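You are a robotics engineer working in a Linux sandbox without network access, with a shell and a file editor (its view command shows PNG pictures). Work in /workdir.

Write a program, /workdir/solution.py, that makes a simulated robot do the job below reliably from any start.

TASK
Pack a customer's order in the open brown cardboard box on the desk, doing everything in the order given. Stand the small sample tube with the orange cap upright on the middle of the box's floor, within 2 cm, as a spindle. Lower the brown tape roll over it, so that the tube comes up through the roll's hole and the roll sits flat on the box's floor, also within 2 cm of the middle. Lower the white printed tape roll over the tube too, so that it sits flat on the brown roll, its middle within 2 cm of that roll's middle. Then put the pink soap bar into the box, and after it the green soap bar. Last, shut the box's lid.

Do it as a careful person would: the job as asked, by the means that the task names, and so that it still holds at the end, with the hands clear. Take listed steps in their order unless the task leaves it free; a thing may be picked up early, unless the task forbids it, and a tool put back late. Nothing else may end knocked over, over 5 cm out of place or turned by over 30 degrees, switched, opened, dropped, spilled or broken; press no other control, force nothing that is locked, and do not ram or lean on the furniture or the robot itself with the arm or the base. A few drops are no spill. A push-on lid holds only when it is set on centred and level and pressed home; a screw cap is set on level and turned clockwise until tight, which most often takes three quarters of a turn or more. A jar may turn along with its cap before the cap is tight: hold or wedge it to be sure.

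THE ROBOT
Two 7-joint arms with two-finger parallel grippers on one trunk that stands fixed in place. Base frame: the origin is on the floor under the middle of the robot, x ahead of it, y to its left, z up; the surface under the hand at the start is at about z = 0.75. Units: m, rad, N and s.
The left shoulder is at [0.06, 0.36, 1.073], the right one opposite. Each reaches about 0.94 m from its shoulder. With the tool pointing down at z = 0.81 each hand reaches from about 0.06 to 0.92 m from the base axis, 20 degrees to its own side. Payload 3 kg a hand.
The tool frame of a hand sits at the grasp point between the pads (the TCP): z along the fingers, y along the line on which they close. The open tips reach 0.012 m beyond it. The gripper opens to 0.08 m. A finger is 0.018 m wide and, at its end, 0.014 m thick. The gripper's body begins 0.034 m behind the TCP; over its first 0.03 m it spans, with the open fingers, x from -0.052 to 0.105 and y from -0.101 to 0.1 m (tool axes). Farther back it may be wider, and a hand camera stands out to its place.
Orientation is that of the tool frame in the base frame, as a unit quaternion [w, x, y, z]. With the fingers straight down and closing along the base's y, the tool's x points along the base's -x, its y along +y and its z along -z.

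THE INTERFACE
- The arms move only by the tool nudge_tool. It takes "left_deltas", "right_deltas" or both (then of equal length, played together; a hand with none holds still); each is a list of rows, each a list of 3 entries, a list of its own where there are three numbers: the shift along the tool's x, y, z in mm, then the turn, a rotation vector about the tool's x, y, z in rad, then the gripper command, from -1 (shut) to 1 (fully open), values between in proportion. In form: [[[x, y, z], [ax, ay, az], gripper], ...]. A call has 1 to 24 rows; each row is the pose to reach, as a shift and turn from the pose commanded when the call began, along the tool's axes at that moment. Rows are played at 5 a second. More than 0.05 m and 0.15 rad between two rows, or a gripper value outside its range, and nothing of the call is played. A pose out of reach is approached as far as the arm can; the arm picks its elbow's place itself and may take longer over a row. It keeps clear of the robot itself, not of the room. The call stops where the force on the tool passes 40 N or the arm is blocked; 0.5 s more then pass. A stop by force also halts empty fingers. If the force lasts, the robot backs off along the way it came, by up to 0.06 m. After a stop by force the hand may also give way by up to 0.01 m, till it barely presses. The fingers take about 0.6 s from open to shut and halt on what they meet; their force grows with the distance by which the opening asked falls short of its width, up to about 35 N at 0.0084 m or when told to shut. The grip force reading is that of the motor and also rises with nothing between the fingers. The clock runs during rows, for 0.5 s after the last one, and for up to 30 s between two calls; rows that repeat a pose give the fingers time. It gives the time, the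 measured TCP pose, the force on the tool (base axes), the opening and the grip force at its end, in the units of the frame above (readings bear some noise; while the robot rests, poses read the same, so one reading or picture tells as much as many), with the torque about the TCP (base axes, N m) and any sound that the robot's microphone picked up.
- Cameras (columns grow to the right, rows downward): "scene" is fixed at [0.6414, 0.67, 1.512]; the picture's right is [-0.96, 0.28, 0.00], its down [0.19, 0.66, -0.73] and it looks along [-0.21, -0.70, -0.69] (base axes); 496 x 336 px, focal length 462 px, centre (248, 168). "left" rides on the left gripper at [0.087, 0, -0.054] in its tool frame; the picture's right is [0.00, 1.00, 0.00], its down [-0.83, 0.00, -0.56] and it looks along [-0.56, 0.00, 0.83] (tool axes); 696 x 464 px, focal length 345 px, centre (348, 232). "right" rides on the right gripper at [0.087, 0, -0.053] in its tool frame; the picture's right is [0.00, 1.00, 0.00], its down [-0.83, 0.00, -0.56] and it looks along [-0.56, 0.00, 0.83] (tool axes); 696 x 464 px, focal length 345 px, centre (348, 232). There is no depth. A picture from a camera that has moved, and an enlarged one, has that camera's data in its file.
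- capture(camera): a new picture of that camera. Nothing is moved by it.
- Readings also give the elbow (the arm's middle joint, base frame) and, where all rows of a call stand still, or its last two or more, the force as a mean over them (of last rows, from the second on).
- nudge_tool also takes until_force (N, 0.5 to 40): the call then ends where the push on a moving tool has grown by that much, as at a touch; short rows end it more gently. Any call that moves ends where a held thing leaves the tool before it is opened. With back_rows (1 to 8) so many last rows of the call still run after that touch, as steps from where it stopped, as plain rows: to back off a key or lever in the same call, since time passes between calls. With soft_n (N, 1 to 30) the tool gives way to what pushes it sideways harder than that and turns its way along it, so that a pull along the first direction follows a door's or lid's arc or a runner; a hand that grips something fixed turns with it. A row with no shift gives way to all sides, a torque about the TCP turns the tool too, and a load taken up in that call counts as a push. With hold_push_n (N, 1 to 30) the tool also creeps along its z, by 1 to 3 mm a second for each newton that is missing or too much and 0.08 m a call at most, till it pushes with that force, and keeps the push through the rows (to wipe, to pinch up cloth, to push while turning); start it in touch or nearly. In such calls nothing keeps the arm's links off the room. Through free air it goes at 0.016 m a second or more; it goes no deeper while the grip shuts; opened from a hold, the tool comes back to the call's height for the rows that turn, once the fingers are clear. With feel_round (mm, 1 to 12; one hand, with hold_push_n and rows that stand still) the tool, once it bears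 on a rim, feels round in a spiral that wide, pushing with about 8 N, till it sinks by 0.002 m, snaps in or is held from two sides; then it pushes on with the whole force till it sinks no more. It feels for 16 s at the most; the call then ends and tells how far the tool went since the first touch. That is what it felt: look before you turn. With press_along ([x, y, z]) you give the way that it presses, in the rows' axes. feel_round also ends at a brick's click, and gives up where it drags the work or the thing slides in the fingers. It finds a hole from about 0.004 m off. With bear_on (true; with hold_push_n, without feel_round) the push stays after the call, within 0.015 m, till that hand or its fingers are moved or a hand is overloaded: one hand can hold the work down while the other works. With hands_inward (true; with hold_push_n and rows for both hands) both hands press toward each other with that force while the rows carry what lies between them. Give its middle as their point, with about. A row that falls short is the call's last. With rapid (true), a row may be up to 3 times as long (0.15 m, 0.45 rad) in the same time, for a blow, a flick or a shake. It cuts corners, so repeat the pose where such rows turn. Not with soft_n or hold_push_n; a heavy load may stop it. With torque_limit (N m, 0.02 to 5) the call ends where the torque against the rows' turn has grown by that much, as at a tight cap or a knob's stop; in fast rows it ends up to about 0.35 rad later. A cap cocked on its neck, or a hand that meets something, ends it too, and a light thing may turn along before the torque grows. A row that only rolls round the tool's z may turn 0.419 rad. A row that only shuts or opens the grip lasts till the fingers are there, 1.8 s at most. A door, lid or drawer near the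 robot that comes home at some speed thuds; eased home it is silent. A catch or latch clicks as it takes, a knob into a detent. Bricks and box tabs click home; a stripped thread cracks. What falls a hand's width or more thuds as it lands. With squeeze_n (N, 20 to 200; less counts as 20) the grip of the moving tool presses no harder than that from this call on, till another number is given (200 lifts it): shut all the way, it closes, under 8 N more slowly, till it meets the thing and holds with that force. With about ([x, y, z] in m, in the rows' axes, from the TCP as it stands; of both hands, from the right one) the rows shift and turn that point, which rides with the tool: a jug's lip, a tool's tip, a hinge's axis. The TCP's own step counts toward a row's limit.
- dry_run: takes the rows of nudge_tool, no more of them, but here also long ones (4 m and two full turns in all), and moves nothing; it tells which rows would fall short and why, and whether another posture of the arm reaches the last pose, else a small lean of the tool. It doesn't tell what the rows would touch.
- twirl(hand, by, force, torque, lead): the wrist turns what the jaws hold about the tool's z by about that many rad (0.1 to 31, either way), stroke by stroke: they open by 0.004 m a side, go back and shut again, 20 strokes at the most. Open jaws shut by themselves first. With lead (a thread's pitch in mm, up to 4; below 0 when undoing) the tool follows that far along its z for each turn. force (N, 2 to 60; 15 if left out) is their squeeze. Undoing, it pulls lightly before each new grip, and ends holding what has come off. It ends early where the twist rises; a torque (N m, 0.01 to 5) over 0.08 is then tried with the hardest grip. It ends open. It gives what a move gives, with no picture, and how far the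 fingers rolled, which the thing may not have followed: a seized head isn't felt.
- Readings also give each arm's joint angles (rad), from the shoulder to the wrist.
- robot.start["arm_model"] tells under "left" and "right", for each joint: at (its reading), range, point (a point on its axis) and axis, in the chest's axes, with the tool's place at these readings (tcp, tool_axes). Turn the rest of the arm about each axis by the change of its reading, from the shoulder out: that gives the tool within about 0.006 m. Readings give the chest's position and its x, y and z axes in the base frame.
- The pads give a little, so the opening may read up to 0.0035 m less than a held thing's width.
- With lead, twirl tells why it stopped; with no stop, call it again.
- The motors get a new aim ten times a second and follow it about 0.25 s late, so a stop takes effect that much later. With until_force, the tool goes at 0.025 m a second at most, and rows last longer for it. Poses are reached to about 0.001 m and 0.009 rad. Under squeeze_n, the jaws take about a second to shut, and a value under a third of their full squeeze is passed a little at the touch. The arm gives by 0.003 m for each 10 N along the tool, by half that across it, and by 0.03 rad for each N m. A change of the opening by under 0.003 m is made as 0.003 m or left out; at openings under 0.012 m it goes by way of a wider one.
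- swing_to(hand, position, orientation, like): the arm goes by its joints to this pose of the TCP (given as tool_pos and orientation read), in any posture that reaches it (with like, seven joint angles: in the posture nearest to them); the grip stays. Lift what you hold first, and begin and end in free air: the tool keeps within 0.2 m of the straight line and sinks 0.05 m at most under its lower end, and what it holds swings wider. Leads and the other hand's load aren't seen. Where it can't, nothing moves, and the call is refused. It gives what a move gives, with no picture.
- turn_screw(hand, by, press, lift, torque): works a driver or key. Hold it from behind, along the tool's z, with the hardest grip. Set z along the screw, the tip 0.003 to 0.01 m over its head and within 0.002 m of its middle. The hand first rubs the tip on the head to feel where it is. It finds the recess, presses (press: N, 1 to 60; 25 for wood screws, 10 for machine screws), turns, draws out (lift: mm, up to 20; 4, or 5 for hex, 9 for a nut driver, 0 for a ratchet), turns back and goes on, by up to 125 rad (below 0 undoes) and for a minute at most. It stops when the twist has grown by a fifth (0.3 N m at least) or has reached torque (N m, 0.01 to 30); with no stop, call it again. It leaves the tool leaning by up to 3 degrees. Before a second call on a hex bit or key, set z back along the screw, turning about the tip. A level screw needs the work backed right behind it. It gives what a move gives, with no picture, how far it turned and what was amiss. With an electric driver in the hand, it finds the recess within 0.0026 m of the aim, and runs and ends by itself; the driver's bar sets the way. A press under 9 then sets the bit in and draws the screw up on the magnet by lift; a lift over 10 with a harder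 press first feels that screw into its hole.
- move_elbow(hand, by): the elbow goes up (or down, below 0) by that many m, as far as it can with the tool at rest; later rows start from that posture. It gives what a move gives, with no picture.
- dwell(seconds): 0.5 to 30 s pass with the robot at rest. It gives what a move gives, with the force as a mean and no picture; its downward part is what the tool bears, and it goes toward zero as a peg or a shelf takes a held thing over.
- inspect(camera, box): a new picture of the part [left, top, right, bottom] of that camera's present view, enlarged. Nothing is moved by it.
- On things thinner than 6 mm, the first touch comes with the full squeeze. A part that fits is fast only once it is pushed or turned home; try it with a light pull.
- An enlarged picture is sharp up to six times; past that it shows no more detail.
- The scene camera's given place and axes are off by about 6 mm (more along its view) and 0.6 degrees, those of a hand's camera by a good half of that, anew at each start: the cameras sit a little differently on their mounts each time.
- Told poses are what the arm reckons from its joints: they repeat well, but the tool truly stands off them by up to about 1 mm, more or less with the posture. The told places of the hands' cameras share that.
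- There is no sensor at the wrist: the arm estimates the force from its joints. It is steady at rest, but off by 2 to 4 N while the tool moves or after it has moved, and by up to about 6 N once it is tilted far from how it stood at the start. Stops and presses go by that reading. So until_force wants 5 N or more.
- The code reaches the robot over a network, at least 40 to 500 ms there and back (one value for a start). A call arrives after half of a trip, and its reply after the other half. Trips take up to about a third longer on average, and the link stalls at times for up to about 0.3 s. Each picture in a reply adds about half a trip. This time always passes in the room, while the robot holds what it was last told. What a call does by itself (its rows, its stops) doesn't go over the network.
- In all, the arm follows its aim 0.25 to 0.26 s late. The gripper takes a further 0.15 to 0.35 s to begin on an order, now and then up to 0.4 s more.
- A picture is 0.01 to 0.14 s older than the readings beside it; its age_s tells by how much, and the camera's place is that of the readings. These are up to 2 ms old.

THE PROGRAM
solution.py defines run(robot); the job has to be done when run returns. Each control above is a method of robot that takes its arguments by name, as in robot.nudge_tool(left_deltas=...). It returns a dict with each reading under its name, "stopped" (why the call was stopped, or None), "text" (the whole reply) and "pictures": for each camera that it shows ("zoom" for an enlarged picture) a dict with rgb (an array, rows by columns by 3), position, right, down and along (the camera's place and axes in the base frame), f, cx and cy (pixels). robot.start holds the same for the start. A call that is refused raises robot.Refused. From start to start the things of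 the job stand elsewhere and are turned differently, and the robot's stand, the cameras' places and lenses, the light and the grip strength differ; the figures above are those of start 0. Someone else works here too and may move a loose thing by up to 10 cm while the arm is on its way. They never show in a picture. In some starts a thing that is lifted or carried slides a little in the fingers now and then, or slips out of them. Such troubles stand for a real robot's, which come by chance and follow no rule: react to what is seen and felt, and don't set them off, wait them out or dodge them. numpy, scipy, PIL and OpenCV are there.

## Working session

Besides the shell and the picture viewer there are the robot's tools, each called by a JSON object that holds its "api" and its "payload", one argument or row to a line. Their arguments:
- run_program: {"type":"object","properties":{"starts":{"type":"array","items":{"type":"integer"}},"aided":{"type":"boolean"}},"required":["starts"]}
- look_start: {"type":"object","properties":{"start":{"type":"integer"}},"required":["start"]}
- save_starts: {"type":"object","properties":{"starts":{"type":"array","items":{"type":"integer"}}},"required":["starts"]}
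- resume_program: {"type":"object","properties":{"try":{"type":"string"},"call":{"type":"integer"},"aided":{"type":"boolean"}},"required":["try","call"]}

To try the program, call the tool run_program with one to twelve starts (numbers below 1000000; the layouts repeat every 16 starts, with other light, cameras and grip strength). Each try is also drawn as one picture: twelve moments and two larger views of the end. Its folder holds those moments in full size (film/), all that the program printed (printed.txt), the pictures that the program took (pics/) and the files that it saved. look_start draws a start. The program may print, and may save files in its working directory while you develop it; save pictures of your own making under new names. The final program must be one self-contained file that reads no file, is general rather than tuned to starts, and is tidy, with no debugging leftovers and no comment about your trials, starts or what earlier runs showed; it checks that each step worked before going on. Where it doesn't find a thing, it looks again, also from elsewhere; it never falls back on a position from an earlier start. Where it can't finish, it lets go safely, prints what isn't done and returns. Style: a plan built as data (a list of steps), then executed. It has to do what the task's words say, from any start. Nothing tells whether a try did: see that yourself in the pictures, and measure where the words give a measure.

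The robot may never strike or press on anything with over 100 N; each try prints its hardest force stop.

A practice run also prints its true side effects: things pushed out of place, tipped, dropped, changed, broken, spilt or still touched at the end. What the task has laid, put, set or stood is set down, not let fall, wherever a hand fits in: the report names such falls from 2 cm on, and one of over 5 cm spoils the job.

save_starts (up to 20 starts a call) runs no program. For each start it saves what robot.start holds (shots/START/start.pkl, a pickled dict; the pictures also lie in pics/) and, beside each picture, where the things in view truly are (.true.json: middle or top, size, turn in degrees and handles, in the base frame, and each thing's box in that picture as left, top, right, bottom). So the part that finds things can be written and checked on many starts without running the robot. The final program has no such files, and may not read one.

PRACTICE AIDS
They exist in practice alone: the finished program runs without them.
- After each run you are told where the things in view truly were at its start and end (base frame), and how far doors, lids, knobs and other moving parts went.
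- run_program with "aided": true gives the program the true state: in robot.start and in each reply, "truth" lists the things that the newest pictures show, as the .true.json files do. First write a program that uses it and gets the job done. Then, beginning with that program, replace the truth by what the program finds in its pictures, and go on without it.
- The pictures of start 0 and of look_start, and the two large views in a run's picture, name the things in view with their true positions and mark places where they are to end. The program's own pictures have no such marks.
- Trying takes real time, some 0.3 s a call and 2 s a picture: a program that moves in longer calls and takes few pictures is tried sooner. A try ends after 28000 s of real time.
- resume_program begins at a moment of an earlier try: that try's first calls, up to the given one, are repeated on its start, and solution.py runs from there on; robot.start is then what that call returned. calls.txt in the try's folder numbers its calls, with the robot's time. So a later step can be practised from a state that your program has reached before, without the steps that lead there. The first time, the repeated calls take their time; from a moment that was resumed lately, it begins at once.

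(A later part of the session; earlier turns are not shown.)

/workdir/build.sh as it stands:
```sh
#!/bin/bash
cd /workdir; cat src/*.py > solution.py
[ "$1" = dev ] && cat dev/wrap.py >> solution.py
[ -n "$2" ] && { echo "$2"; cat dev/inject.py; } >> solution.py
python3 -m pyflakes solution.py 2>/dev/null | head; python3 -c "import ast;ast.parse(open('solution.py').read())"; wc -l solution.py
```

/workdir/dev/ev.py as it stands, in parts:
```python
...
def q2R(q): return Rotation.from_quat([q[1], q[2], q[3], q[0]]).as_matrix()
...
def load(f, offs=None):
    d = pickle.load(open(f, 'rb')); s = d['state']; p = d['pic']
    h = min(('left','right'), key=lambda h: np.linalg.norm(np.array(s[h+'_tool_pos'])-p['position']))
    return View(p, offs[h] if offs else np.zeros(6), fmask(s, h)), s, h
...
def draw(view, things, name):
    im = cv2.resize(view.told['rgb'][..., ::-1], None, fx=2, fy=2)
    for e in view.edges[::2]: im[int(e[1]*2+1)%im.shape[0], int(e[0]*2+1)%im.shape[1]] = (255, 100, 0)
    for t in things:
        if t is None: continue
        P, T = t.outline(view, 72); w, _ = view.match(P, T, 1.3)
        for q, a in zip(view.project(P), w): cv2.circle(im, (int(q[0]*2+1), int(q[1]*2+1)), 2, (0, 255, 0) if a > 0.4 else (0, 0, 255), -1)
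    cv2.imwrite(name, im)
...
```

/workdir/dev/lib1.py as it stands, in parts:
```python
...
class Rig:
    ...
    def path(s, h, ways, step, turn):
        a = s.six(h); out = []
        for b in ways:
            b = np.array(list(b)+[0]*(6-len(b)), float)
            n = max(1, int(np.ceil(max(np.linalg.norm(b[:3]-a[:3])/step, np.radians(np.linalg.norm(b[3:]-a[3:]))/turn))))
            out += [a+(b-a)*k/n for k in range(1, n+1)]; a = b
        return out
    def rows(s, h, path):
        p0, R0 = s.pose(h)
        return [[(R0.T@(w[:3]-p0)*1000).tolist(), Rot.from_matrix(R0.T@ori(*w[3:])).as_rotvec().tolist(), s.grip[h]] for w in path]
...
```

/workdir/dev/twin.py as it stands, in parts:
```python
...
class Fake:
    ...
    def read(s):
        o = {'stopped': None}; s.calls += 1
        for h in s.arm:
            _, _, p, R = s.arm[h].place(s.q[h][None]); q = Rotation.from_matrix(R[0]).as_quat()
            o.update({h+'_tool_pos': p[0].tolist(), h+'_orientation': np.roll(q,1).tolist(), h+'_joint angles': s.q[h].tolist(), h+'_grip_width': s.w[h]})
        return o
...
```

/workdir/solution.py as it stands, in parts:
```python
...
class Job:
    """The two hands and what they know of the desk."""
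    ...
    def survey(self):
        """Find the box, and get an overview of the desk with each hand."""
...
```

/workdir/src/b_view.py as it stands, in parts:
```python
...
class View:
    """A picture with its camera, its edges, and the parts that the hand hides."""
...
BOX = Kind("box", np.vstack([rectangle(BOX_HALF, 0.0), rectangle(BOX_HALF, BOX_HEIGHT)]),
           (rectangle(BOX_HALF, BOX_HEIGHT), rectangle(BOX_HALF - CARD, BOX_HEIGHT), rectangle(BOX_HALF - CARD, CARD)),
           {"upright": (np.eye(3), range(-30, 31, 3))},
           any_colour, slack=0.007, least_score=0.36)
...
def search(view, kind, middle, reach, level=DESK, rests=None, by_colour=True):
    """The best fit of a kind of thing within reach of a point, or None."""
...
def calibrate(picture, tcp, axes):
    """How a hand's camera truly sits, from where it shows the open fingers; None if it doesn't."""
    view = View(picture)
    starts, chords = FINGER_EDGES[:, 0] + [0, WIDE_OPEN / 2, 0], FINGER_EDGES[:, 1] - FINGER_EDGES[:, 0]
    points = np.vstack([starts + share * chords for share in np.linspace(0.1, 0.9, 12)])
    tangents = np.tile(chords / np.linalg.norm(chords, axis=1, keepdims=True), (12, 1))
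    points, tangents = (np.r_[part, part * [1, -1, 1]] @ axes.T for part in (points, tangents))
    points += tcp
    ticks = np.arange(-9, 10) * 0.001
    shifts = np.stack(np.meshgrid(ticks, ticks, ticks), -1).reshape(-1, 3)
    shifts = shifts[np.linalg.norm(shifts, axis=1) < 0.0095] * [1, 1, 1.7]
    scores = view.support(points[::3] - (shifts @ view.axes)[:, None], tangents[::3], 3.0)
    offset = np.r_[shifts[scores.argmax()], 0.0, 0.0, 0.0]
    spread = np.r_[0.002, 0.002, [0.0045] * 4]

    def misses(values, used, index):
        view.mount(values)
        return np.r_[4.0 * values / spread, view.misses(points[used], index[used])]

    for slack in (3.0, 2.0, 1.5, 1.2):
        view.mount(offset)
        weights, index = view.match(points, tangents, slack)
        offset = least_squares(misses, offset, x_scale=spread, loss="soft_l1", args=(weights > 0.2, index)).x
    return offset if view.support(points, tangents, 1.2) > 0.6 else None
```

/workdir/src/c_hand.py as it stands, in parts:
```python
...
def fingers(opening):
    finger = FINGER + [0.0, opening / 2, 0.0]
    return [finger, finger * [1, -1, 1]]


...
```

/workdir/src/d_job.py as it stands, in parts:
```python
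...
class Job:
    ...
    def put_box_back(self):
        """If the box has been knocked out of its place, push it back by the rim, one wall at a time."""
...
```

```bash
cd /workdir && cat dev/twin.py; cat dev/nearwall.py; cat dev/moved.py | head -50
```

```text
"""Kinematic twin: runs the plan on true places with a modelled arm, to test the planning only."""
import sys, json; sys.path.insert(0,'/workdir/dev')
import ev; from ev import *
np.set_printoptions(precision=2, suppress=True, linewidth=200)
VERB = '-v' in sys.argv
class Fake:
    class Refused(Exception): pass
    def __init__(s, n):
        s.start = pickle.load(open(f'/workdir/shots/{n%16}/start.pkl','rb'))
        s.arm = {h: Arm(s.start['arm_model'][h], s.start['chest position']) for h in ('left','right')}
        s.q = {h: np.array(s.start[h+'_joint angles']) for h in s.arm}; s.w = {h: 0.08 for h in s.arm}
        s.calls = 0; s.rows = 0; s.worst = dict(room=1, j3=0, nimble=1, spare=9, hand=1); s.where = {}; s.elbows = 0; s.swings = 0
    def read(s):
        o = {'stopped': None}; s.calls += 1
        for h in s.arm:
            _, _, p, R = s.arm[h].place(s.q[h][None]); q = Rotation.from_matrix(R[0]).as_quat()
            o.update({h+'_tool_pos': p[0].tolist(), h+'_orientation': np.roll(q,1).tolist(), h+'_joint angles': s.q[h].tolist(), h+'_grip_width': s.w[h]})
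        return o
    def note(s, k, v, sign=1):
        if v*sign < s.worst[k]*sign: s.worst[k] = v; s.where[k] = s.calls
    def nudge_tool(s, until_force=None, squeeze_n=None, **kw):
        (k, rows), = kw.items(); h = k.split('_')[0]; arm = s.arm[h]
        _, _, p, R = arm.place(s.q[h][None]); T = Obstacles(s.world.values()); T2 = Terrain([s.world[BOX]], 0.002, DESK)
        last = np.zeros(3), np.eye(3)
        for sh, rv, g in rows:
            s.rows += 1; M = Rotation.from_rotvec(rv).as_matrix()
            assert np.linalg.norm(np.array(sh)-last[0]) < 50 and Rotation.from_matrix(last[1].T@M).magnitude() < 0.15; last = np.array(sh), M
            q, miss, nim, links = arm.follow(s.q[h][None], p+R[0]@np.array(sh)/1000, R@M); s.q[h] = q[0]
            s.note('room', T.distances(links).min()-LINK_RADIUS); s.note('j3', abs(q[0,2]), -1); s.note('nimble', nim[0])
            s.note('spare', np.minimum(q-arm.limits[:,0], arm.limits[:,1]-q).min())
            if not s.lid: s.note('hand', T2.clearance(HAND_BODY@(R[0]@M).T+p[0]+R[0]@np.array(sh)/1000))
        hand = [x for x in s.job.hands if x.name == h][0]
        s.w[h] = hand.way.jaws.holding if hand.way else (g+1)/2*0.08
        return s.read()
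    def dry_run(s, **kw): return {'text': 'every row is in reach'}
    def dwell(s, **kw): return s.read()
    def move_elbow(s, hand, by):
        arm = s.arm[hand]; q = s.q[hand][None].copy(); _, _, p, R = arm.place(q); s.elbows += 1
        for _ in range(200):
            ax, pt, tcp, _ = arm.place(q); J = np.concatenate([np.cross(ax, tcp[:,None]-pt), ax], 2)[0]
            n = np.linalg.svd(J.T)[2][-1]; dz = (np.cross(ax[0,:3], pt[0,3]-pt[0,:3])[:,2]*n[:3]).sum()
            if abs(dz) < 0.004: break
            q = arm.follow(q+0.03*n*np.sign(dz), p, R)[0]
        if VERB: print('      elbow', hand, s.q[hand], '->', q[0])
        s.q[hand] = q[0]; return s.read()
    def swing_to(s, hand, position, orientation, like):
        s.swings += 1; q = np.array(like)[None]; arm = s.arm[hand]; p0 = arm.place(q)[2]
        for a in np.linspace(0,1,12): q = arm.follow(q, p0+(np.array(position)-p0)*a, q2R(orientation)[None])[0]
        s.q[hand] = q[0]; return s.read()
def layout(n):
    T = {}
    for f in sorted(glob.glob(f'/workdir/shots/{n%16}/**/*scene*.true.json', recursive=True)):
        d = json.load(open(f)); return d if isinstance(d, list) else d.get('things', d)
class Dummy:
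    def support(s, pts, *a): return np.where(np.arange(108,135)==120, 1., 0.)
def trial(n):
    r = Fake(n); rng = np.random.default_rng(n); st = {'truth': layout(n)}; W = r.world = {}; r.lid = False
    for k in (BOX, *GOODS):
        t = truth(st, k); W[k] = Thing(k, next(iter(k.rests)), np.array(t['centre'][:2]), t['yaw']-(90 if k is BOX else 0), DESK, 0.9)
    if n >= 16:
        for k in [GOODS[rng.integers(5)], SOAPS[rng.integers(2)]] + ([BOX] if rng.random() < 0.3 else []):
            for _ in range(100):
                t = replace(W[k], xy=W[k].xy+heading(rng.uniform(0,360))[:2]*rng.uniform(0.03,0.1 if k is not BOX else 0.05), yaw=W[k].yaw+(rng.uniform(-90,90) if k is not BOX else rng.uniform(-8,8)))
                if k is TUBE and rng.random() < 0.5: t = replace(t, rest='lying')
                if k in SOAPS and rng.random() < 0.15: t = replace(t, rest='on edge')
                foot = t.hull if k is not BOX else block([-.085,-.142,0],[.085,.142,0.01])@t.axes.T+t.position
                inbox = k is not BOX and (np.abs((t.xy-W[BOX].xy)@W[BOX].axes[:2,:2]) < BOX_HALF+0.01).all()
                if not inbox and t.xy[0] < 0.78 and t.xy[1] > -0.17 and (k is not BOX or t.xy[0] > 0.28) and Terrain([w for w in W.values() if w.kind is not k], 0.012, 0).clearance(foot*[1,1,0]) > -0.1: W[k] = t; break
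    if VERB: print([(k.name[:5], t.rest, t.xy.round(3).tolist(), round(t.yaw)) for k, t in W.items()])
    job = r.job = Job(r)
    def search(view, kind, middle, reach, level=DESK, rests=None, by_colour=True):
        t = W[kind]; return replace(t, score=0.9) if apart(t.xy, middle) < reach and (not rests or t.rest in rests) else None
    ev.search = search; ev.refine = lambda v, t, *a, **k: t; Hand.look = lambda s: Dummy()
    def lower(s, pose, beyond=0.0):
        s.move([pose.raised(s.position[2]-pose.position[2]), pose.raised(max(0, -beyond))], 0.02); return 0.0
    Hand.lower = lower; log = []
    def set_down(s, hand, goal, result):
        w = hand.way; log.append(f"{result.kind.name[0]}{hand.name[0].upper()}{w.grip.tilt:.0f}/{goal.tilt:.0f}")
        if VERB: print('  ', r.calls, result.kind.name, hand.name, w.grip.position, round(wrap(w.grip.yaw)), w.grip.tilt, '->', goal.position, round(wrap(goal.yaw)), goal.tilt, hand.joints)
        _sd(s, hand, goal, result); W[result.kind] = replace(result, score=0.9)
    Job.set_down = set_down
    def holds(job, kind, view):
        if kind is GREEN_SOAP and W[kind].level > DESK: r.lid = True
        return kind is BOX and r.shut or W[kind].level > DESK
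    def lid(job, kind): shut_lid(job, kind); r.shut = True
    r.shut = False
    t0 = time.process_time(); import io, contextlib; buf = io.StringIO()
    with contextlib.redirect_stdout(sys.stdout if VERB else buf):
        job.survey(); job.spots.setdefault(TUBE, np.array(truth(st, TUBE)['centre'][:2])); done = execute(job, [replace(s, holds=holds, act=lid if s.kind is BOX else s.act) for s in PLAN])
        for hand in job.hands: job.travel(hand, hand.home)
    tr = {l for l in buf.getvalue().split('\n') if l.startswith('Trouble')}
    print(n, 'done', done, ' '.join(log), {k: (round(float(v),3), r.where.get(k)) for k, v in r.worst.items()}, 'el', r.elbows, 'sw', r.swings, 'rows', r.rows, 'cpu %.0f' % (time.process_time()-t0), *tr, flush=True)
_sd = Job.set_down
for a in sys.argv[1:]:
    if a != '-v':
        for n in (range(*map(int, a.split('-'))) if '-' in a else [int(a)]): trial(n)
import sys; args=sys.argv[1:]; sys.argv=sys.argv[:1]
exec(open('/workdir/dev/twin.py').read())
import collections
cnt=collections.Counter()
for n in range(int(args[0]), int(args[1])):
    r=Fake(n); rng=np.random.default_rng(n); st={'truth':layout(n)}; W=r.world={}; r.lid=False
    for k in (BOX,*GOODS):
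        t=truth(st,k); W[k]=Thing(k,next(iter(k.rests)),np.array(t['centre'][:2]),t['yaw']-(90 if k is BOX else 0),DESK,0.9)
    job=r.job=Job(r); job.spots={k:W[k].xy for k in GOODS}; box=W[BOX]
    kind=[PINK_SOAP,PINK_SOAP,TUBE][n%3]
    if kind is not TUBE:
        for k in (TUBE,*ROLLS): W[k]=replace(W[k],xy=box.xy,level=job.level_for(k))
    for _ in range(1000):
        rest=rng.choice(['lying','lying','on edge','upright'] if kind is not TUBE else ['lying','lying','upright'])
        t=Thing(kind,rest,np.zeros(2),rng.uniform(0,360)); gap=rng.uniform(0.001,0.04)
        if rng.random()<0.8:
            ext=-((t.hull-t.position)@heading(box.yaw)).min(); xy=box.local(BOX_HALF[0]+ext+gap,rng.uniform(-0.11,0.14),0)[:2]; side='front'
        else:
            ext=-((t.hull-t.position)@heading(box.yaw+90)).min(); xy=box.local(rng.uniform(-0.02,0.08),BOX_HALF[1]+ext+gap,0)[:2]; side='end'
        t=replace(t,xy=xy)
        if Terrain([w for w in W.values() if w.kind not in (kind,BOX)],0.002,0).clearance(t.hull*[1,1,0])>-0.1: break
    W[kind]=t; job.things=dict(W); Hand.look=lambda s: None
    for h in job.hands: job.travel(h,h.home)
    job.look_at((*t.xy,DESK),0.3); t0=time.process_time(); seq=[]
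    for i in range(5):
        w=job.best_way(t)
        if w is None: seq.append('NONE'); break
        fam='drag' if w.jaws is SHUT_JAWS else 'box' if w.result.level>DESK else 'stand' if w.result.rest!=t.rest else 'shift'
        seq.append(f"{fam}:{w.hand.name[0]}{wrap(w.grip.yaw-box.yaw):.0f}/{w.grip.tilt:.0f}"+(f"({w.jaws.holding})" if fam=='shift' else ''))
        if fam!='drag': break
        t=job.things[kind]=W[kind]=w.result
    cnt[seq[0].split(':')[0]]+=1; cnt['fail']+=seq[-1]=='NONE'
    print(n,kind.name[:4],rest,side,'gap %.3f yaw %.0f'%(gap,(t.yaw-box.yaw)%180),seq,'cpu %.0f'%(time.process_time()-t0),flush=True)
print(cnt)
import pickle, glob, numpy as np, sys, os
n=0
for run in sorted(glob.glob('/workdir/runs/0*')):
    last={}; fs=sorted(glob.glob(run+'/v*.pkl')); n+=bool(fs)
    for f in fs:
        d=pickle.load(open(f,'rb'))
        T=d.get('truth') or []
        for t in T:
            if 'centre' not in t: continue
            c=np.array(t['centre']); nm=t['name']
            if 'soap' in nm:
                if t['tilt']>3 or c[2]>0.765: continue
                S=last.setdefault('soap',[])
                if all(np.linalg.norm(c-s)>0.012 for s in S):
                    S.append(c)
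                    if len(S)>2: print(run.split('/')[-1], f.split('/')[-1], 'soap', S[:2], '->', c)
            elif 'roll' in nm or 'tube' in nm:
                if nm in last and np.linalg.norm(c-last[nm])>0.012 and abs(c[2]-last[nm][2])<0.002 and c[0]>0.4: print(run.split('/')[-1], f.split('/')[-1], nm, last[nm], '->', c)
                last[nm]=c
print(n)
```

```bash
cd /workdir && sed -n 1,45p runs/020_start101/calls.txt | cut -c1-200; cat runs/020_start101/pics/028_left.json; python3 - <<'E'
import cv2, numpy as np
ims=[cv2.imread(f'/workdir/runs/020_start101/pics/{n}.png') for n in ('005_right','028_left','039_left','058_left')]
cv2.imwrite('/tmp/z.png', np.vstack([np.hstack(ims[:2]),np.hstack(ims[2:])]))
E
```

```text
1 2.8 s nudge_tool
2 3.0 s dry_run
3 5.8 s nudge_tool
4 6.0 s capture
5 9.9 s dry_run
6 12.7 s nudge_tool
7 12.9 s capture
8 16.9 s nudge_tool
9 17.1 s dry_run
10 20.2 s nudge_tool
11 20.4 s capture
12 26.9 s dry_run
13 29.8 s nudge_tool
14 30.0 s capture
15 31.4 s dry_run
16 35.2 s nudge_tool
17 36.9 s nudge_tool
18 38.4 s nudge_tool
19 39.8 s nudge_tool
20 41.1 s nudge_tool
21 45.1 s nudge_tool
22 45.3 s capture
23 50.7 s nudge_tool
24 53.4 s nudge_tool
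25 55.4 s nudge_tool
26 56.9 s nudge_tool
27 58.2 s nudge_tool
28 59.5 s nudge_tool
29 59.8 s dry_run
30 61.7 s nudge_tool
31 61.9 s capture
32 67.2 s dry_run
33 68.6 s nudge_tool
34 68.8 s capture
35 73.0 s dry_run
36 74.9 s nudge_tool
37 75.2 s capture
38 76.8 s dry_run
39 80.4 s nudge_tool
40 81.9 s nudge_tool
41 83.4 s nudge_tool
42 84.8 s nudge_tool
43 86.2 s nudge_tool
44 89.9 s nudge_tool
45 90.1 s capture
{"position": [0.266, -0.1514, 1.0488], "right": [-0.0535, 0.9986, -0.0028], "down": [0.9432, 0.0515, 0.3281], "along": [0.3277, 0.0149, -0.9446], "f": 344.8, "cx": 348.0, "cy": 232.0, "age_s": 0.014}
```

View /tmp/z.png

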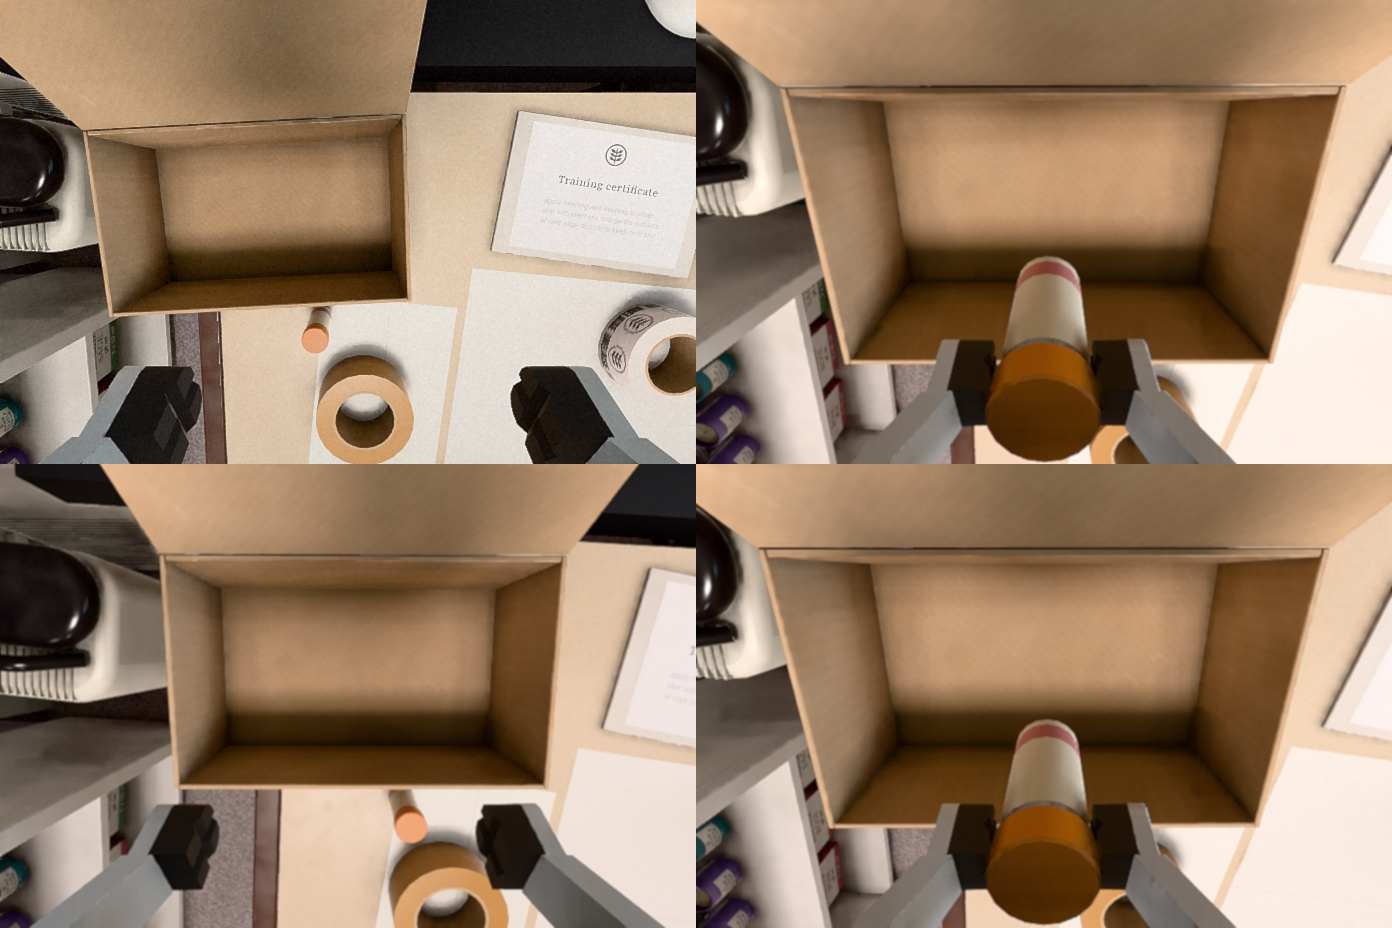

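```bash
cd /workdir && cat > /tmp/a101.py <<'E'
import sys; sys.path.insert(0,'/workdir/dev')
from ev import *
import json
from PIL import Image
np.set_printoptions(precision=4, suppress=True, linewidth=200)
def pic(run,n):
    p=json.load(open(f'/workdir/runs/{run}/pics/{n}.json')); p['rgb']=np.array(Image.open(f'/workdir/runs/{run}/pics/{n}.png').convert('RGB')); return p
def tool(p,h):
    C=np.array([p['right'],p['down'],p['along']]).T
    M=np.array([[0,1,0],[-0.829,0,-0.559],[-0.559,0,0.829]]).T
    R=C@M.T; R=Rotation.from_matrix(R).as_matrix()
    return np.array(p['position'])-R@np.array([0.087,0,-0.0535]),R
run='020_start101'
for n,h in (('005_right','right'),('009_right','right'),('014_left','left'),('039_left','left')):
    p=pic(run,n); t,R=tool(p,h); o=calibrate(p,t,R); print(n,t,None if o is None else o*1000)
    if n in('005_right','039_left'):
        v=View(p,o,[f@R.T+t for f in fingers(0.08)]); b=search(v,BOX,(0.35,-0.05),0.2); print(b.xy,b.yaw,b.score); draw(v,[b],f'/tmp/{n}.png')
E
python3 /tmp/a101.py
```

```text
005_right [ 0.3634 -0.051   1.1037] [-2.1156 -1.5019 16.1381 -0.2439 -0.3092 -0.4474]
[ 0.3381 -0.1392] 3.0053117321264553 0.6968047696447209
009_right [ 0.626  -0.0305  1.0109] [-2.1702 -1.4369 16.1469 -0.1979 -0.445  -0.7787]
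014_left [0.6256 0.2096 1.0105] [ 0.1655 -1.0435 -2.5227 -0.4065 -0.0451  0.6264]
039_left [ 0.3743 -0.1476  1.0248] [ 0.1773 -1.2156 -2.6561 -0.9239  0.4601  0.314 ]
[ 0.3369 -0.1385] 3.2179315983393497 0.6367862566678716
```

```bash
cd /workdir && cat > /tmp/calall.py <<'E'
import sys; sys.path.insert(0,'/workdir/dev')
from ev import *
np.set_printoptions(precision=1, suppress=True, linewidth=200)
import json
from PIL import Image
seen=set(); rows=[]
for f in sorted(glob.glob('/workdir/runs/0*/log.txt')):
    s=f.split('start')[1].split('/')[0]
    if s in seen: continue
    L=[l for l in open(f) if 'calibrated' in l]
    if L: seen.add(s)
    for l in L:
        if 'None' in l: print(f,l.strip())
        else: rows.append(np.array(l.split('[')[1].split(']')[0].split(),float))
R=np.array(rows); print(len(R), R.std(0), np.abs(R).max(0)); print(np.sort(R[:,2]))
E
python3 /tmp/calall.py
```

```text
80 [2.2 1.9 3.8 0.5 1.  3.7] [ 6.8  5.7  7.9  2.3  3.3 12.1]
[-7.8 -7.2 -7.2 -6.6 -6.4 -5.7 -5.5 -5.2 -5.  -4.8 -4.6 -4.2 -4.1 -4.1 -4.  -4.  -3.9 -3.9 -3.8 -3.8 -3.4 -3.  -2.8 -2.7 -2.1 -1.8 -1.7 -1.5 -1.4 -1.4 -1.4 -1.1 -0.9 -0.8 -0.6 -0.5 -0.4 -0.1  0.
  0.1  0.1  0.1  0.2  0.3  0.3  0.4  0.6  0.7  0.8  1.2  1.3  1.5  1.7  1.9  2.3  2.4  2.5  2.5  2.6  3.1  3.2  3.2  3.7  3.9  3.9  4.   4.1  4.3  4.4  4.9  4.9  5.   5.3  5.4  5.6  5.7  5.9  6.2
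  6.2  7.9]
```

{"api": "save_starts", "payload": {
  "starts": [101]
}}

```text
shots/101: start.pkl, pics/000_scene.true.json, pics/000_right.true.json, pics/000_left.true.json
```

```bash
cd /workdir && cat > /tmp/b101.py <<'E'
import sys; sys.path.insert(0,'/workdir/dev')
from ev import *
np.set_printoptions(precision=4, suppress=True, linewidth=200)
for n in [101]+list(range(16)):
    s=pickle.load(open(f'/workdir/shots/{n}/start.pkl','rb'))
    for h in ('left','right'):
        p=s['pictures'][h]; t=np.array(s[h+'_tool_pos']); R=q2R(s[h+'_orientation'])
        o=calibrate(p,t,R)
        print(n,h,(np.array(p['position'])-t)@R, np.array(p['along'])@R, p['f'], None if o is None else np.round(o*1000,1))
E
python3 /tmp/b101.py; cat shots/101/pics/000_scene.true.json | python3 -c "
import json,sys
d=json.load(sys.stdin)
for t in (d if isinstance(d,list) else d.get('things')): print(t.get('name'), t.get('centre'), t.get('yaw'))"
```

```text
101 left [ 0.0867  0.0006 -0.0544] [-0.5623 -0.0005  0.8269] 344.8 [-0.3 -2.  -1.8  1.6  0.5  1.2]
101 right [ 0.0864 -0.0009 -0.0541] [-0.5619  0.0008  0.8272] 344.8 None
0 left [ 0.0868  0.0003 -0.0542] [-0.5618  0.      0.8272] 344.8 [3.1 2.1 1.8 0.6 0.4 0.2]
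0 right [ 0.0871 -0.0005 -0.0533] [-0.5624  0.0013  0.8269] 344.8 [-0.8  4.4  3.9  0.4 -0.7 -1.9]
1 left [ 0.0868  0.0005 -0.0545] [-0.5631  0.0008  0.8263] 344.8 [-1.4 -1.6  4.9  0.9 -3.3 -4.6]
1 right [ 0.086  -0.0006 -0.0536] [-0.5628  0.0005  0.8267] 344.8 [-1.9  1.6  3.6  0.5  0.3  2.2]
2 left [ 0.0869  0.0005 -0.0542] [-0.5629 -0.0006  0.8265] 344.8 [-0.7  1.8 -4.2 -0.2  0.1  2.7]
2 right [ 0.0863 -0.0005 -0.0542] [-0.5627  0.      0.8267] 344.8 [ 0.   0.1  3.6 -0.1 -0.5 -1.8]
3 left [ 0.0869  0.0004 -0.0542] [-0.5632 -0.0006  0.8264] 344.8 [-0.5 -0.4 -3.2  0.9 -0.1  0.8]
3 right [ 0.0861 -0.0007 -0.0537] [-0.5621  0.0007  0.8271] 344.8 [ 2.9  0.3  1.9  0.1 -0.2 -7.4]
4 left [ 0.0869  0.0003 -0.0543] [-0.5622  0.0012  0.827 ] 344.8 [-0.7  2.3  5.4  0.2  0.5  2.4]
4 right [ 0.0861 -0.0005 -0.0543] [-0.562   0.0015  0.8271] 344.8 [-0.5 -3.5 -2.5  0.9  0.   0.8]
5 left [ 0.0868 -0.0001 -0.0541] [-0.5627  0.0004  0.8267] 344.8 [ 0.8  2.2 -0.3 -0.1 -0.1 -3.2]
5 right [ 0.0863 -0.0007 -0.0538] [-0.5626  0.0004  0.8267] 344.8 [ 3.7 -3.6 -4.9  0.4  1.6  6.1]
6 left [ 0.0865  0.0005 -0.054 ] [-0.5623 -0.0007  0.8269] 344.8 [ 0.1 -2.2  4.5  4.6  0.5  2.6]
6 right [ 0.0854 -0.0004 -0.0526] [-0.5619  0.0007  0.8272] 344.8 [ -0.7   2.5 -10.5  -0.9  -0.3  -1.2]
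7 left [ 0.0867  0.0001 -0.0545] [-0.5633 -0.0008  0.8263] 344.8 [ 1.3 -0.9 -4.   2.8  0.7  1. ]
7 right [ 0.0864 -0.0005 -0.054 ] [-0.5631 -0.0011  0.8264] 344.8 [ 1.3 -3.1 -1.3  1.1 -0.1 -2.8]
8 left [ 0.0867  0.0003 -0.0541] [-0.561   0.0031  0.8279] 344.8 [-1.7  1.3  2.9  1.9 -0.5 -0.5]
8 right [ 0.0863 -0.0005 -0.054 ] [-0.5616  0.0038  0.8274] 344.8 [ 3.  -2.2 -5.6  0.3 -0.4 -5.6]
9 left [ 0.0866  0.0003 -0.0543] [-0.5629  0.0004  0.8266] 344.8 [-1.1 -3.2 -4.7  0.7 -0.   2. ]
9 right [ 0.0862 -0.0006 -0.0539] [-0.5631  0.0004  0.8264] 344.8 [-0.  -1.6 -0.4  0.5 -0.3 -0.5]
10 left [ 0.0866  0.0002 -0.0542] [-0.5629 -0.001   0.8266] 344.8 [-1.7 -4.5 -2.4  3.1 -0.5 -0.6]
10 right [ 0.0865 -0.0007 -0.054 ] [-0.5628 -0.0002  0.8266] 344.8 [ 0.8 -2.2  3.3  1.7  1.2  0.9]
11 left [ 0.0871  0.0004 -0.0542] [-0.5623  0.0002  0.827 ] 344.8 [-1.2 -2.4  6.   3.   0.3  2.1]
11 right [ 0.0862 -0.0003 -0.0538] [-0.5626  0.0003  0.8267] 344.8 [-0.1  0.2  3.4  0.4  0.6  2.1]
12 left [ 0.0864  0.0003 -0.0542] [-0.5614  0.0011  0.8275] 344.8 [2.2 0.6 3.1 0.4 0.8 0.7]
12 right [ 0.0866 -0.0005 -0.0538] [-0.5611  0.0009  0.8277] 344.8 [-1.   0.4  0.2  0.1 -0.4 -1.2]
13 left [ 0.0867  0.0003 -0.0542] [-0.5624  0.0018  0.8269] 344.8 [-2.3 -3.   5.6  1.2 -3.2 -1.6]
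13 right [ 0.0861 -0.0005 -0.054 ] [-0.5616  0.0014  0.8274] 344.8 [ 2.  -1.9  2.1  0.3 -0.1 -8.1]
14 left [ 0.087   0.0004 -0.0542] [-0.5618  0.0003  0.8273] 344.8 [-1.4  0.1 -0.6  1.2  0.1  2.1]
14 right [ 0.0863 -0.0003 -0.0538] [-0.5623 -0.0007  0.8269] 344.8 [ 1.  -2.5  1.9  0.3 -0.1 -1.7]
15 left [ 0.0868  0.0001 -0.0544] [-0.562   0.0003  0.8272] 344.8 [-2.4 -1.  -0.1  0.5 -0.8 -0.4]
15 right [ 0.0862 -0.0006 -0.0537] [-0.562   0.0007  0.8272] 344.8 [ 2.1 -3.5 -5.9  1.6  0.1 -3.1]
emulsion sample tube [0.469, -0.086, 0.788] -175.0
brown tape roll [0.58, -0.032, 0.774] 126.0
printed tape roll [0.51, 0.329, 0.774] -153.0
unstamped soap bar [0.726, 0.083, 0.762] 121.0
toner box [0.336, -0.139, 0.806] 93.0
unstamped soap bar [0.733, -0.032, 0.762] 46.0
toner box lid [0.205, -0.146, 0.94] None
```

```bash
cd /workdir && python3 /tmp/b101.py > /tmp/before.txt; python3 - <<'E'
p='src/b_view.py'; s=open(p).read()
s=s.replace("ticks = np.arange(-9, 10) * 0.001","ticks = np.arange(-13, 14) * 0.001").replace("shifts = shifts[np.linalg.norm(shifts, axis=1) < 0.0095] * [1, 1, 1.7]","shifts = shifts[np.linalg.norm(shifts, axis=1) < 0.0135] * [1, 1, 1.7]")
open(p,'w').write(s)
E
time python3 /tmp/b101.py > /tmp/after.txt; diff /tmp/before.txt /tmp/after.txt | sed 's/\[.*344.8//'
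```

```text
2c2
< 101 right  None
---
> 101 right  [-1.3 -2.6 16.5 -0.1 -0.9 -1. ]
real	0m20.222s
user	0m19.697s
sys	0m0.800s
```

```bash
cd /workdir && ./build.sh dev && cat >> solution.py <<'E'
def _test(robot):
    job = Job(robot); job.survey(); home = job.box_place.copy()
    def show(tag):
        T = robot.capture(camera="scene")["truth"]
        print(tag, [(t["name"][:9], t["centre"][:2], t["yaw"], t.get("tilt")) for t in T if "centre" in t and "toner" in t["name"]], "aim", np.round(job.box_place, 3))
    show("start")
    for d in ((0, 0.06), (0, 0), (0.04, 0.0), (0, 0), (0.035, 0.05), (0, 0)):
        job.box_place = home + d
        try: job.put_box_back()
        except Trouble as t: print("trouble", t)
        show(str(d))
_run = _test
E
python3 - <<'E'
import json,glob
for n in range(16):
    d=json.load(open(f'/workdir/shots/{n}/pics/000_scene.true.json')); T=d if isinstance(d,list) else d['things']
    print(n,[(t['name'][:4],t['centre'][:2]) for t in T if 'centre' in t and 'lid' not in t['name']])
E
```

```text
1449 solution.py
0 [('emul', [0.667, 0.027]), ('brow', [0.513, -0.053]), ('prin', [0.502, 0.195]), ('unst', [0.69, 0.119]), ('tone', [0.288, -0.098]), ('unst', [0.71, -0.086])]
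1 [('emul', [0.486, 0.077]), ('brow', [0.527, -0.077]), ('prin', [0.523, 0.227]), ('unst', [0.675, 0.102]), ('tone', [0.288, -0.098]), ('unst', [0.679, -0.086])]
2 [('emul', [0.457, 0.075]), ('brow', [0.629, -0.08]), ('prin', [0.496, 0.195]), ('unst', [0.729, 0.145]), ('tone', [0.288, -0.098]), ('unst', [0.745, -0.089])]
3 [('emul', [0.623, 0.07]), ('brow', [0.508, -0.048]), ('prin', [0.516, 0.296]), ('unst', [0.722, 0.086]), ('tone', [0.313, -0.032]), ('unst', [0.701, -0.094])]
4 [('emul', [0.559, 0.042]), ('brow', [0.535, -0.092]), ('prin', [0.533, 0.176]), ('unst', [0.731, 0.146]), ('tone', [0.349, -0.142]), ('unst', [0.712, -0.11])]
5 [('emul', [0.469, -0.086]), ('brow', [0.58, -0.032]), ('prin', [0.51, 0.329]), ('unst', [0.726, 0.083]), ('tone', [0.336, -0.139]), ('unst', [0.733, -0.032])]
6 [('emul', [0.447, -0.019]), ('brow', [0.565, -0.033]), ('prin', [0.544, 0.261]), ('unst', [0.705, 0.079]), ('tone', [0.288, -0.098]), ('unst', [0.707, -0.083])]
7 [('emul', [0.575, 0.075]), ('brow', [0.57, -0.034]), ('prin', [0.526, 0.305]), ('unst', [0.713, 0.086]), ('tone', [0.317, -0.053]), ('unst', [0.741, -0.047])]
8 [('emul', [0.556, 0.038]), ('brow', [0.522, -0.078]), ('prin', [0.517, 0.299]), ('unst', [0.687, 0.123]), ('tone', [0.288, -0.098]), ('unst', [0.677, -0.073])]
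9 [('emul', [0.454, -0.057]), ('brow', [0.572, -0.04]), ('prin', [0.548, 0.325]), ('unst', [0.546, 0.145]), ('tone', [0.311, -0.102]), ('unst', [0.729, -0.089])]
10 [('emul', [0.549, 0.054]), ('brow', [0.579, -0.085]), ('prin', [0.523, 0.264]), ('unst', [0.661, 0.113]), ('tone', [0.288, -0.098]), ('unst', [0.706, -0.026])]
11 [('emul', [0.605, 0.055]), ('brow', [0.479, -0.029]), ('prin', [0.518, 0.288]), ('unst', [0.566, 0.175]), ('tone', [0.288, -0.098]), ('unst', [0.677, -0.094])]
12 [('emul', [0.507, 0.07]), ('brow', [0.577, -0.088]), ('prin', [0.507, 0.193]), ('unst', [0.725, 0.078]), ('tone', [0.288, -0.098]), ('unst', [0.75, -0.038])]
13 [('emul', [0.564, -0.073]), ('brow', [0.462, -0.064]), ('prin', [0.513, 0.242]), ('unst', [0.733, 0.144]), ('tone', [0.288, -0.098]), ('unst', [0.684, -0.032])]
14 [('emul', [0.542, 0.029]), ('brow', [0.549, -0.093]), ('prin', [0.542, 0.258]), ('unst', [0.714, 0.076]), ('tone', [0.288, -0.098]), ('unst', [0.711, -0.094])]
15 [('emul', [0.641, -0.068]), ('brow', [0.474, -0.08]), ('prin', [0.528, 0.37]), ('unst', [0.536, 0.193]), ('tone', [0.288, -0.098]), ('unst', [0.715, -0.032]), ('cert', [0.318, 0.26])]
```

{"api": "run_program", "payload": {
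  "starts": [10,4],
  "aided": true
}}

```text
start 10: the program crashed; ended at 35 s after 13 calls; force stops 0; side effects: none; picture: runs/027_start10/film.png
truly, at the start (base frame, m): emulsion sample tube middle [0.549, 0.054, 0.788], turned 18.0 degrees; brown tape roll middle [0.579, -0.085, 0.774], turned 83.0 degrees; printed tape roll middle [0.523, 0.264, 0.774], turned -93.0 degrees; unstamped soap bar middle [0.661, 0.113, 0.762], turned -166.0 degrees; toner box middle [0.288, -0.098, 0.806], turned 92.0 degrees; unstamped soap bar middle [0.706, -0.026, 0.762], turned -140.0 degrees; toner box lid middle [0.157, -0.102, 0.94], turned to 120.0 degrees (shut 0.0, open 130.0)
truly, at the end (base frame, m): emulsion sample tube middle [0.549, 0.054, 0.788], turned 18.0 degrees; brown tape roll middle [0.579, -0.085, 0.774], turned 83.0 degrees; printed tape roll middle [0.523, 0.264, 0.774], turned -93.0 degrees; unstamped soap bar middle [0.661, 0.113, 0.762], turned -166.0 degrees; toner box middle [0.288, -0.098, 0.806], turned 92.0 degrees; unstamped soap bar middle [0.706, -0.026, 0.762], turned -140.0 degrees; toner box lid middle [0.157, -0.102, 0.94], turned to 120.0 degrees (shut 0.0, open 130.0); wrapping paper offcut middle [0.6, -0.012, 0.75], its own corners [[0.741, -0.111, 0.75], [0.757, 0.059, 0.75], [0.459, 0.087, 0.75], [0.443, -0.082, 0.75]], 100% lying open; large white wrapping sheet middle [0.622, 0.455, 0.75], its own corners [[0.766, 0.07, 0.75], [0.836, 0.806, 0.75], [0.478, 0.841, 0.751], [0.407, 0.104, 0.75]], 100% lying open; certificate holder middle [0.318, 0.26, 0.752], turned 82.0 degrees
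truly, parts that move: toner box lid turns from 0 (shut) to 130 (open) degrees: 120 at the start, 120 to 120 on the way, 120 at the end

END done=0 t=28 cpu=12
Traceback (most recent call last):
  File "solution.py", line 1445, in run
    with contextlib.redirect_stdout(buf): _run(_Spy(robot))
                                          ~~~~^^^^^^^^^^^^^
  File "solution.py", line 1455, in _test
    show("start")
    ~~~~^^^^^^^^^
  File "solution.py", line 1454, in show
    print(tag, [(t["name"][:9], t["centre"][:2], t["yaw"], t.get("tilt")) for t in T if "centre" in t and "toner" in t["name"]], "aim", np.round(job.box_place, 3))
                                                 ~^^^^^^^
KeyError: 'yaw'

start 4: the program crashed; ended at 36 s after 13 calls; force stops 0; side effects: none; picture: runs/027_start4/film.png
truly, at the start (base frame, m): emulsion sample tube middle [0.559, 0.042, 0.788], turned 135.0 degrees; brown tape roll middle [0.535, -0.092, 0.774], turned 72.0 degrees; printed tape roll middle [0.533, 0.176, 0.774], turned -78.0 degrees; unstamped soap bar middle [0.731, 0.146, 0.762], turned 168.0 degrees; toner box middle [0.349, -0.142, 0.806], turned 93.0 degrees; unstamped soap bar middle [0.712, -0.11, 0.762], turned 73.0 degrees; toner box lid middle [0.218, -0.148, 0.94], turned to 120.0 degrees (shut 0.0, open 130.0)
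truly, at the end (base frame, m): emulsion sample tube middle [0.559, 0.042, 0.788], turned 135.0 degrees; toner box top [0.349, -0.142, 0.754], turned 93.0 degrees; brown tape roll middle [0.535, -0.092, 0.774], turned 72.0 degrees; printed tape roll middle [0.533, 0.176, 0.774], turned -78.0 degrees; unstamped soap bar middle [0.731, 0.146, 0.762], turned 168.0 degrees; toner box middle [0.349, -0.142, 0.806], turned 93.0 degrees; unstamped soap bar middle [0.712, -0.11, 0.762], turned 73.0 degrees; toner box lid middle [0.218, -0.148, 0.94], turned to 120.0 degrees (shut 0.0, open 130.0); wrapping paper offcut middle [0.6, -0.012, 0.75], its own corners [[0.741, -0.111, 0.75], [0.757, 0.058, 0.75], [0.459, 0.087, 0.75], [0.443, -0.082, 0.75]], 100% lying open; large white wrapping sheet middle [0.622, 0.455, 0.75], its own corners [[0.766, 0.069, 0.75], [0.836, 0.806, 0.75], [0.478, 0.84, 0.751], [0.407, 0.104, 0.75]], 100% lying open; certificate holder middle [0.318, 0.26, 0.752], turned 82.0 degrees
truly, parts that move: toner box lid turns from 0 (shut) to 130 (open) degrees: 120 at the start, 120 to 120 on the way, 120 at the end

END done=0 t=29 cpu=11
Traceback (most recent call last):
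  File "solution.py", line 1445, in run
    with contextlib.redirect_stdout(buf): _run(_Spy(robot))
                                          ~~~~^^^^^^^^^^^^^
  File "solution.py", line 1455, in _test
    show("start")
    ~~~~^^^^^^^^^
  File "solution.py", line 1454, in show
    print(tag, [(t["name"][:9], t["centre"][:2], t["yaw"], t.get("tilt")) for t in T if "centre" in t and "toner" in t["name"]], "aim", np.round(job.box_place, 3))
                                                 ~^^^^^^^
KeyError: 'yaw'
```

```bash
cd /workdir && sed -i 's/t\["yaw"\], t.get("tilt"))/t.get("yaw"), t.get("tilt"))/' solution.py && tail -14 solution.py && grep -n "np.arange(-13, 14)" src/b_view.py solution.py
```

```text
        print("\n".join(l for l in buf.getvalue().split("\n") if l and l[0] != " " and not l.startswith("Done")))
        print(f"END done={buf.getvalue().count('Done:')} t={_LOG['t']:.0f} cpu={_time.process_time():.0f}")
def _test(robot):
    job = Job(robot); job.survey(); home = job.box_place.copy()
    def show(tag):
        T = robot.capture(camera="scene")["truth"]
        print(tag, [(t["name"][:9], t["centre"][:2], t.get("yaw"), t.get("tilt")) for t in T if "centre" in t and "toner" in t["name"]], "aim", np.round(job.box_place, 3))
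    show("start")
    for d in ((0, 0.06), (0, 0), (0.04, 0.0), (0, 0), (0.035, 0.05), (0, 0)):
        job.box_place = home + d
        try: job.put_box_back()
        except Trouble as t: print("trouble", t)
        show(str(d))
_run = _test
src/b_view.py:348:    ticks = np.arange(-13, 14) * 0.001
solution.py:441:    ticks = np.arange(-13, 14) * 0.001
```

{"api": "run_program", "payload": {
  "starts": [10,4],
  "aided": true
}}

```text
start 10: the program ran to its end; ended at 333 s after 163 calls; force stops 0; side effects: none; picture: runs/028_start10/film.png
truly, at the start (base frame, m): emulsion sample tube middle [0.549, 0.054, 0.788], turned 18.0 degrees; brown tape roll middle [0.579, -0.085, 0.774], turned 83.0 degrees; printed tape roll middle [0.523, 0.264, 0.774], turned -93.0 degrees; unstamped soap bar middle [0.661, 0.113, 0.762], turned -166.0 degrees; toner box middle [0.288, -0.098, 0.806], turned 92.0 degrees; unstamped soap bar middle [0.706, -0.026, 0.762], turned -140.0 degrees; toner box lid middle [0.157, -0.102, 0.94], turned to 120.0 degrees (shut 0.0, open 130.0)
truly, at the end (base frame, m): emulsion sample tube middle [0.549, 0.054, 0.788], turned 18.0 degrees; toner box top [0.294, -0.1, 0.754], turned 91.0 degrees; brown tape roll middle [0.579, -0.085, 0.774], turned 83.0 degrees; printed tape roll middle [0.523, 0.264, 0.774], turned -93.0 degrees; unstamped soap bar middle [0.661, 0.113, 0.762], turned -166.0 degrees; toner box middle [0.294, -0.1, 0.806], turned 91.0 degrees; unstamped soap bar middle [0.706, -0.026, 0.762], turned -140.0 degrees; toner box lid middle [0.155, -0.101, 0.935], turned to 126.1 degrees (shut 0.0, open 130.0); wrapping paper offcut middle [0.6, -0.012, 0.75], its own corners [[0.741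, -0.111, 0.75], [0.757, 0.059, 0.75], [0.459, 0.087, 0.75], [0.443, -0.082, 0.75]], 100% lying open
truly, parts that move: toner box lid turns from 0 (shut) to 130 (open) degrees: 120 at the start, 120 to 126.2 on the way, 126.1 at the end
start [('toner box', [0.288, -0.098], 92.0, 0), ('toner box', [0.157, -0.102], None, None)] aim [ 0.289 -0.098]
(0, 0.06) [('toner box', [0.288, -0.035], 93.0, 0), ('toner box', [0.156, -0.041], None, None)] aim [ 0.289 -0.038]
(0, 0) [('toner box', [0.293, -0.1], 91.0, 0), ('toner box', [0.16, -0.104], None, None)] aim [ 0.289 -0.098]
(0.04, 0.0) [('toner box', [0.326, -0.099], 91.0, 0), ('toner box', [0.192, -0.102], None, None)] aim [ 0.329 -0.098]
(0, 0) [('toner box', [0.294, -0.1], 91.0, 0), ('toner box', [0.158, -0.102], None, None)] aim [ 0.289 -0.098]
(0.035, 0.05) [('toner box', [0.321, -0.045], 92.0, 0), ('toner box', [0.184, -0.05], None, None)] aim [ 0.324 -0.048]
(0, 0) [('toner box', [0.294, -0.1], 91.0, 0), ('toner box', [0.155, -0.101], None, None)] aim [ 0.289 -0.098]
END done=0 t=329 cpu=64

start 4: the program ran to its end; ended at 317 s after 153 calls; force stops 0; side effects: none; picture: runs/028_start4/film.png
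truly, at the start (base frame, m): emulsion sample tube middle [0.559, 0.042, 0.788], turned 135.0 degrees; brown tape roll middle [0.535, -0.092, 0.774], turned 72.0 degrees; printed tape roll middle [0.533, 0.176, 0.774], turned -78.0 degrees; unstamped soap bar middle [0.731, 0.146, 0.762], turned 168.0 degrees; toner box middle [0.349, -0.142, 0.806], turned 93.0 degrees; unstamped soap bar middle [0.712, -0.11, 0.762], turned 73.0 degrees; toner box lid middle [0.218, -0.148, 0.94], turned to 120.0 degrees (shut 0.0, open 130.0)
truly, at the end (base frame, m): emulsion sample tube middle [0.563, 0.041, 0.788], turned 137.0 degrees; toner box top [0.356, -0.146, 0.754], turned 93.0 degrees; brown tape roll middle [0.544, -0.094, 0.774], turned 74.0 degrees; printed tape roll middle [0.533, 0.176, 0.774], turned -78.0 degrees; unstamped soap bar middle [0.731, 0.146, 0.762], turned 168.0 degrees; toner box middle [0.356, -0.146, 0.806], turned 93.0 degrees; unstamped soap bar middle [0.712, -0.11, 0.762], turned 71.0 degrees; toner box lid middle [0.215, -0.154, 0.934], turned to 127.3 degrees (shut 0.0, open 130.0); wrapping paper offcut middle [0.604, -0.013, 0.753], its own corners [[0.742, -0.111, 0.75], [0.76, 0.058, 0.75], [0.462, 0.081, 0.76], [0.453, -0.084, 0.75]], 100% lying open
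truly, parts that move: toner box lid turns from 0 (shut) to 130 (open) degrees: 120 at the start, 120 to 127.3 on the way, 127.3 at the end; top desk pedestal drawer slides from 0 (shut) to 425 (open) mm: 0 at the start, 0 to 0 on the way, 0 at the end
start [('toner box', [0.349, -0.142], 93.0, 0), ('toner box', [0.218, -0.148], None, None)] aim [ 0.349 -0.143]
(0, 0.06) [('toner box', [0.348, -0.08], 93.0, 0), ('toner box', [0.216, -0.087], None, None)] aim [ 0.349 -0.083]
(0, 0) [('toner box', [0.356, -0.145], 92.0, 0), ('toner box', [0.222, -0.149], None, None)] aim [ 0.349 -0.143]
(0.04, 0.0) [('toner box', [0.387, -0.143], 93.0, 0), ('toner box', [0.252, -0.149], None, None)] aim [ 0.389 -0.143]
(0, 0) [('toner box', [0.355, -0.146], 92.0, 0), ('toner box', [0.219, -0.151], None, None)] aim [ 0.349 -0.143]
(0.035, 0.05) [('toner box', [0.383, -0.088], 93.0, 0), ('toner box', [0.245, -0.096], None, None)] aim [ 0.384 -0.093]
(0, 0) [('toner box', [0.356, -0.146], 93.0, 0), ('toner box', [0.215, -0.154], None, None)] aim [ 0.349 -0.143]
END done=0 t=313 cpu=64
```

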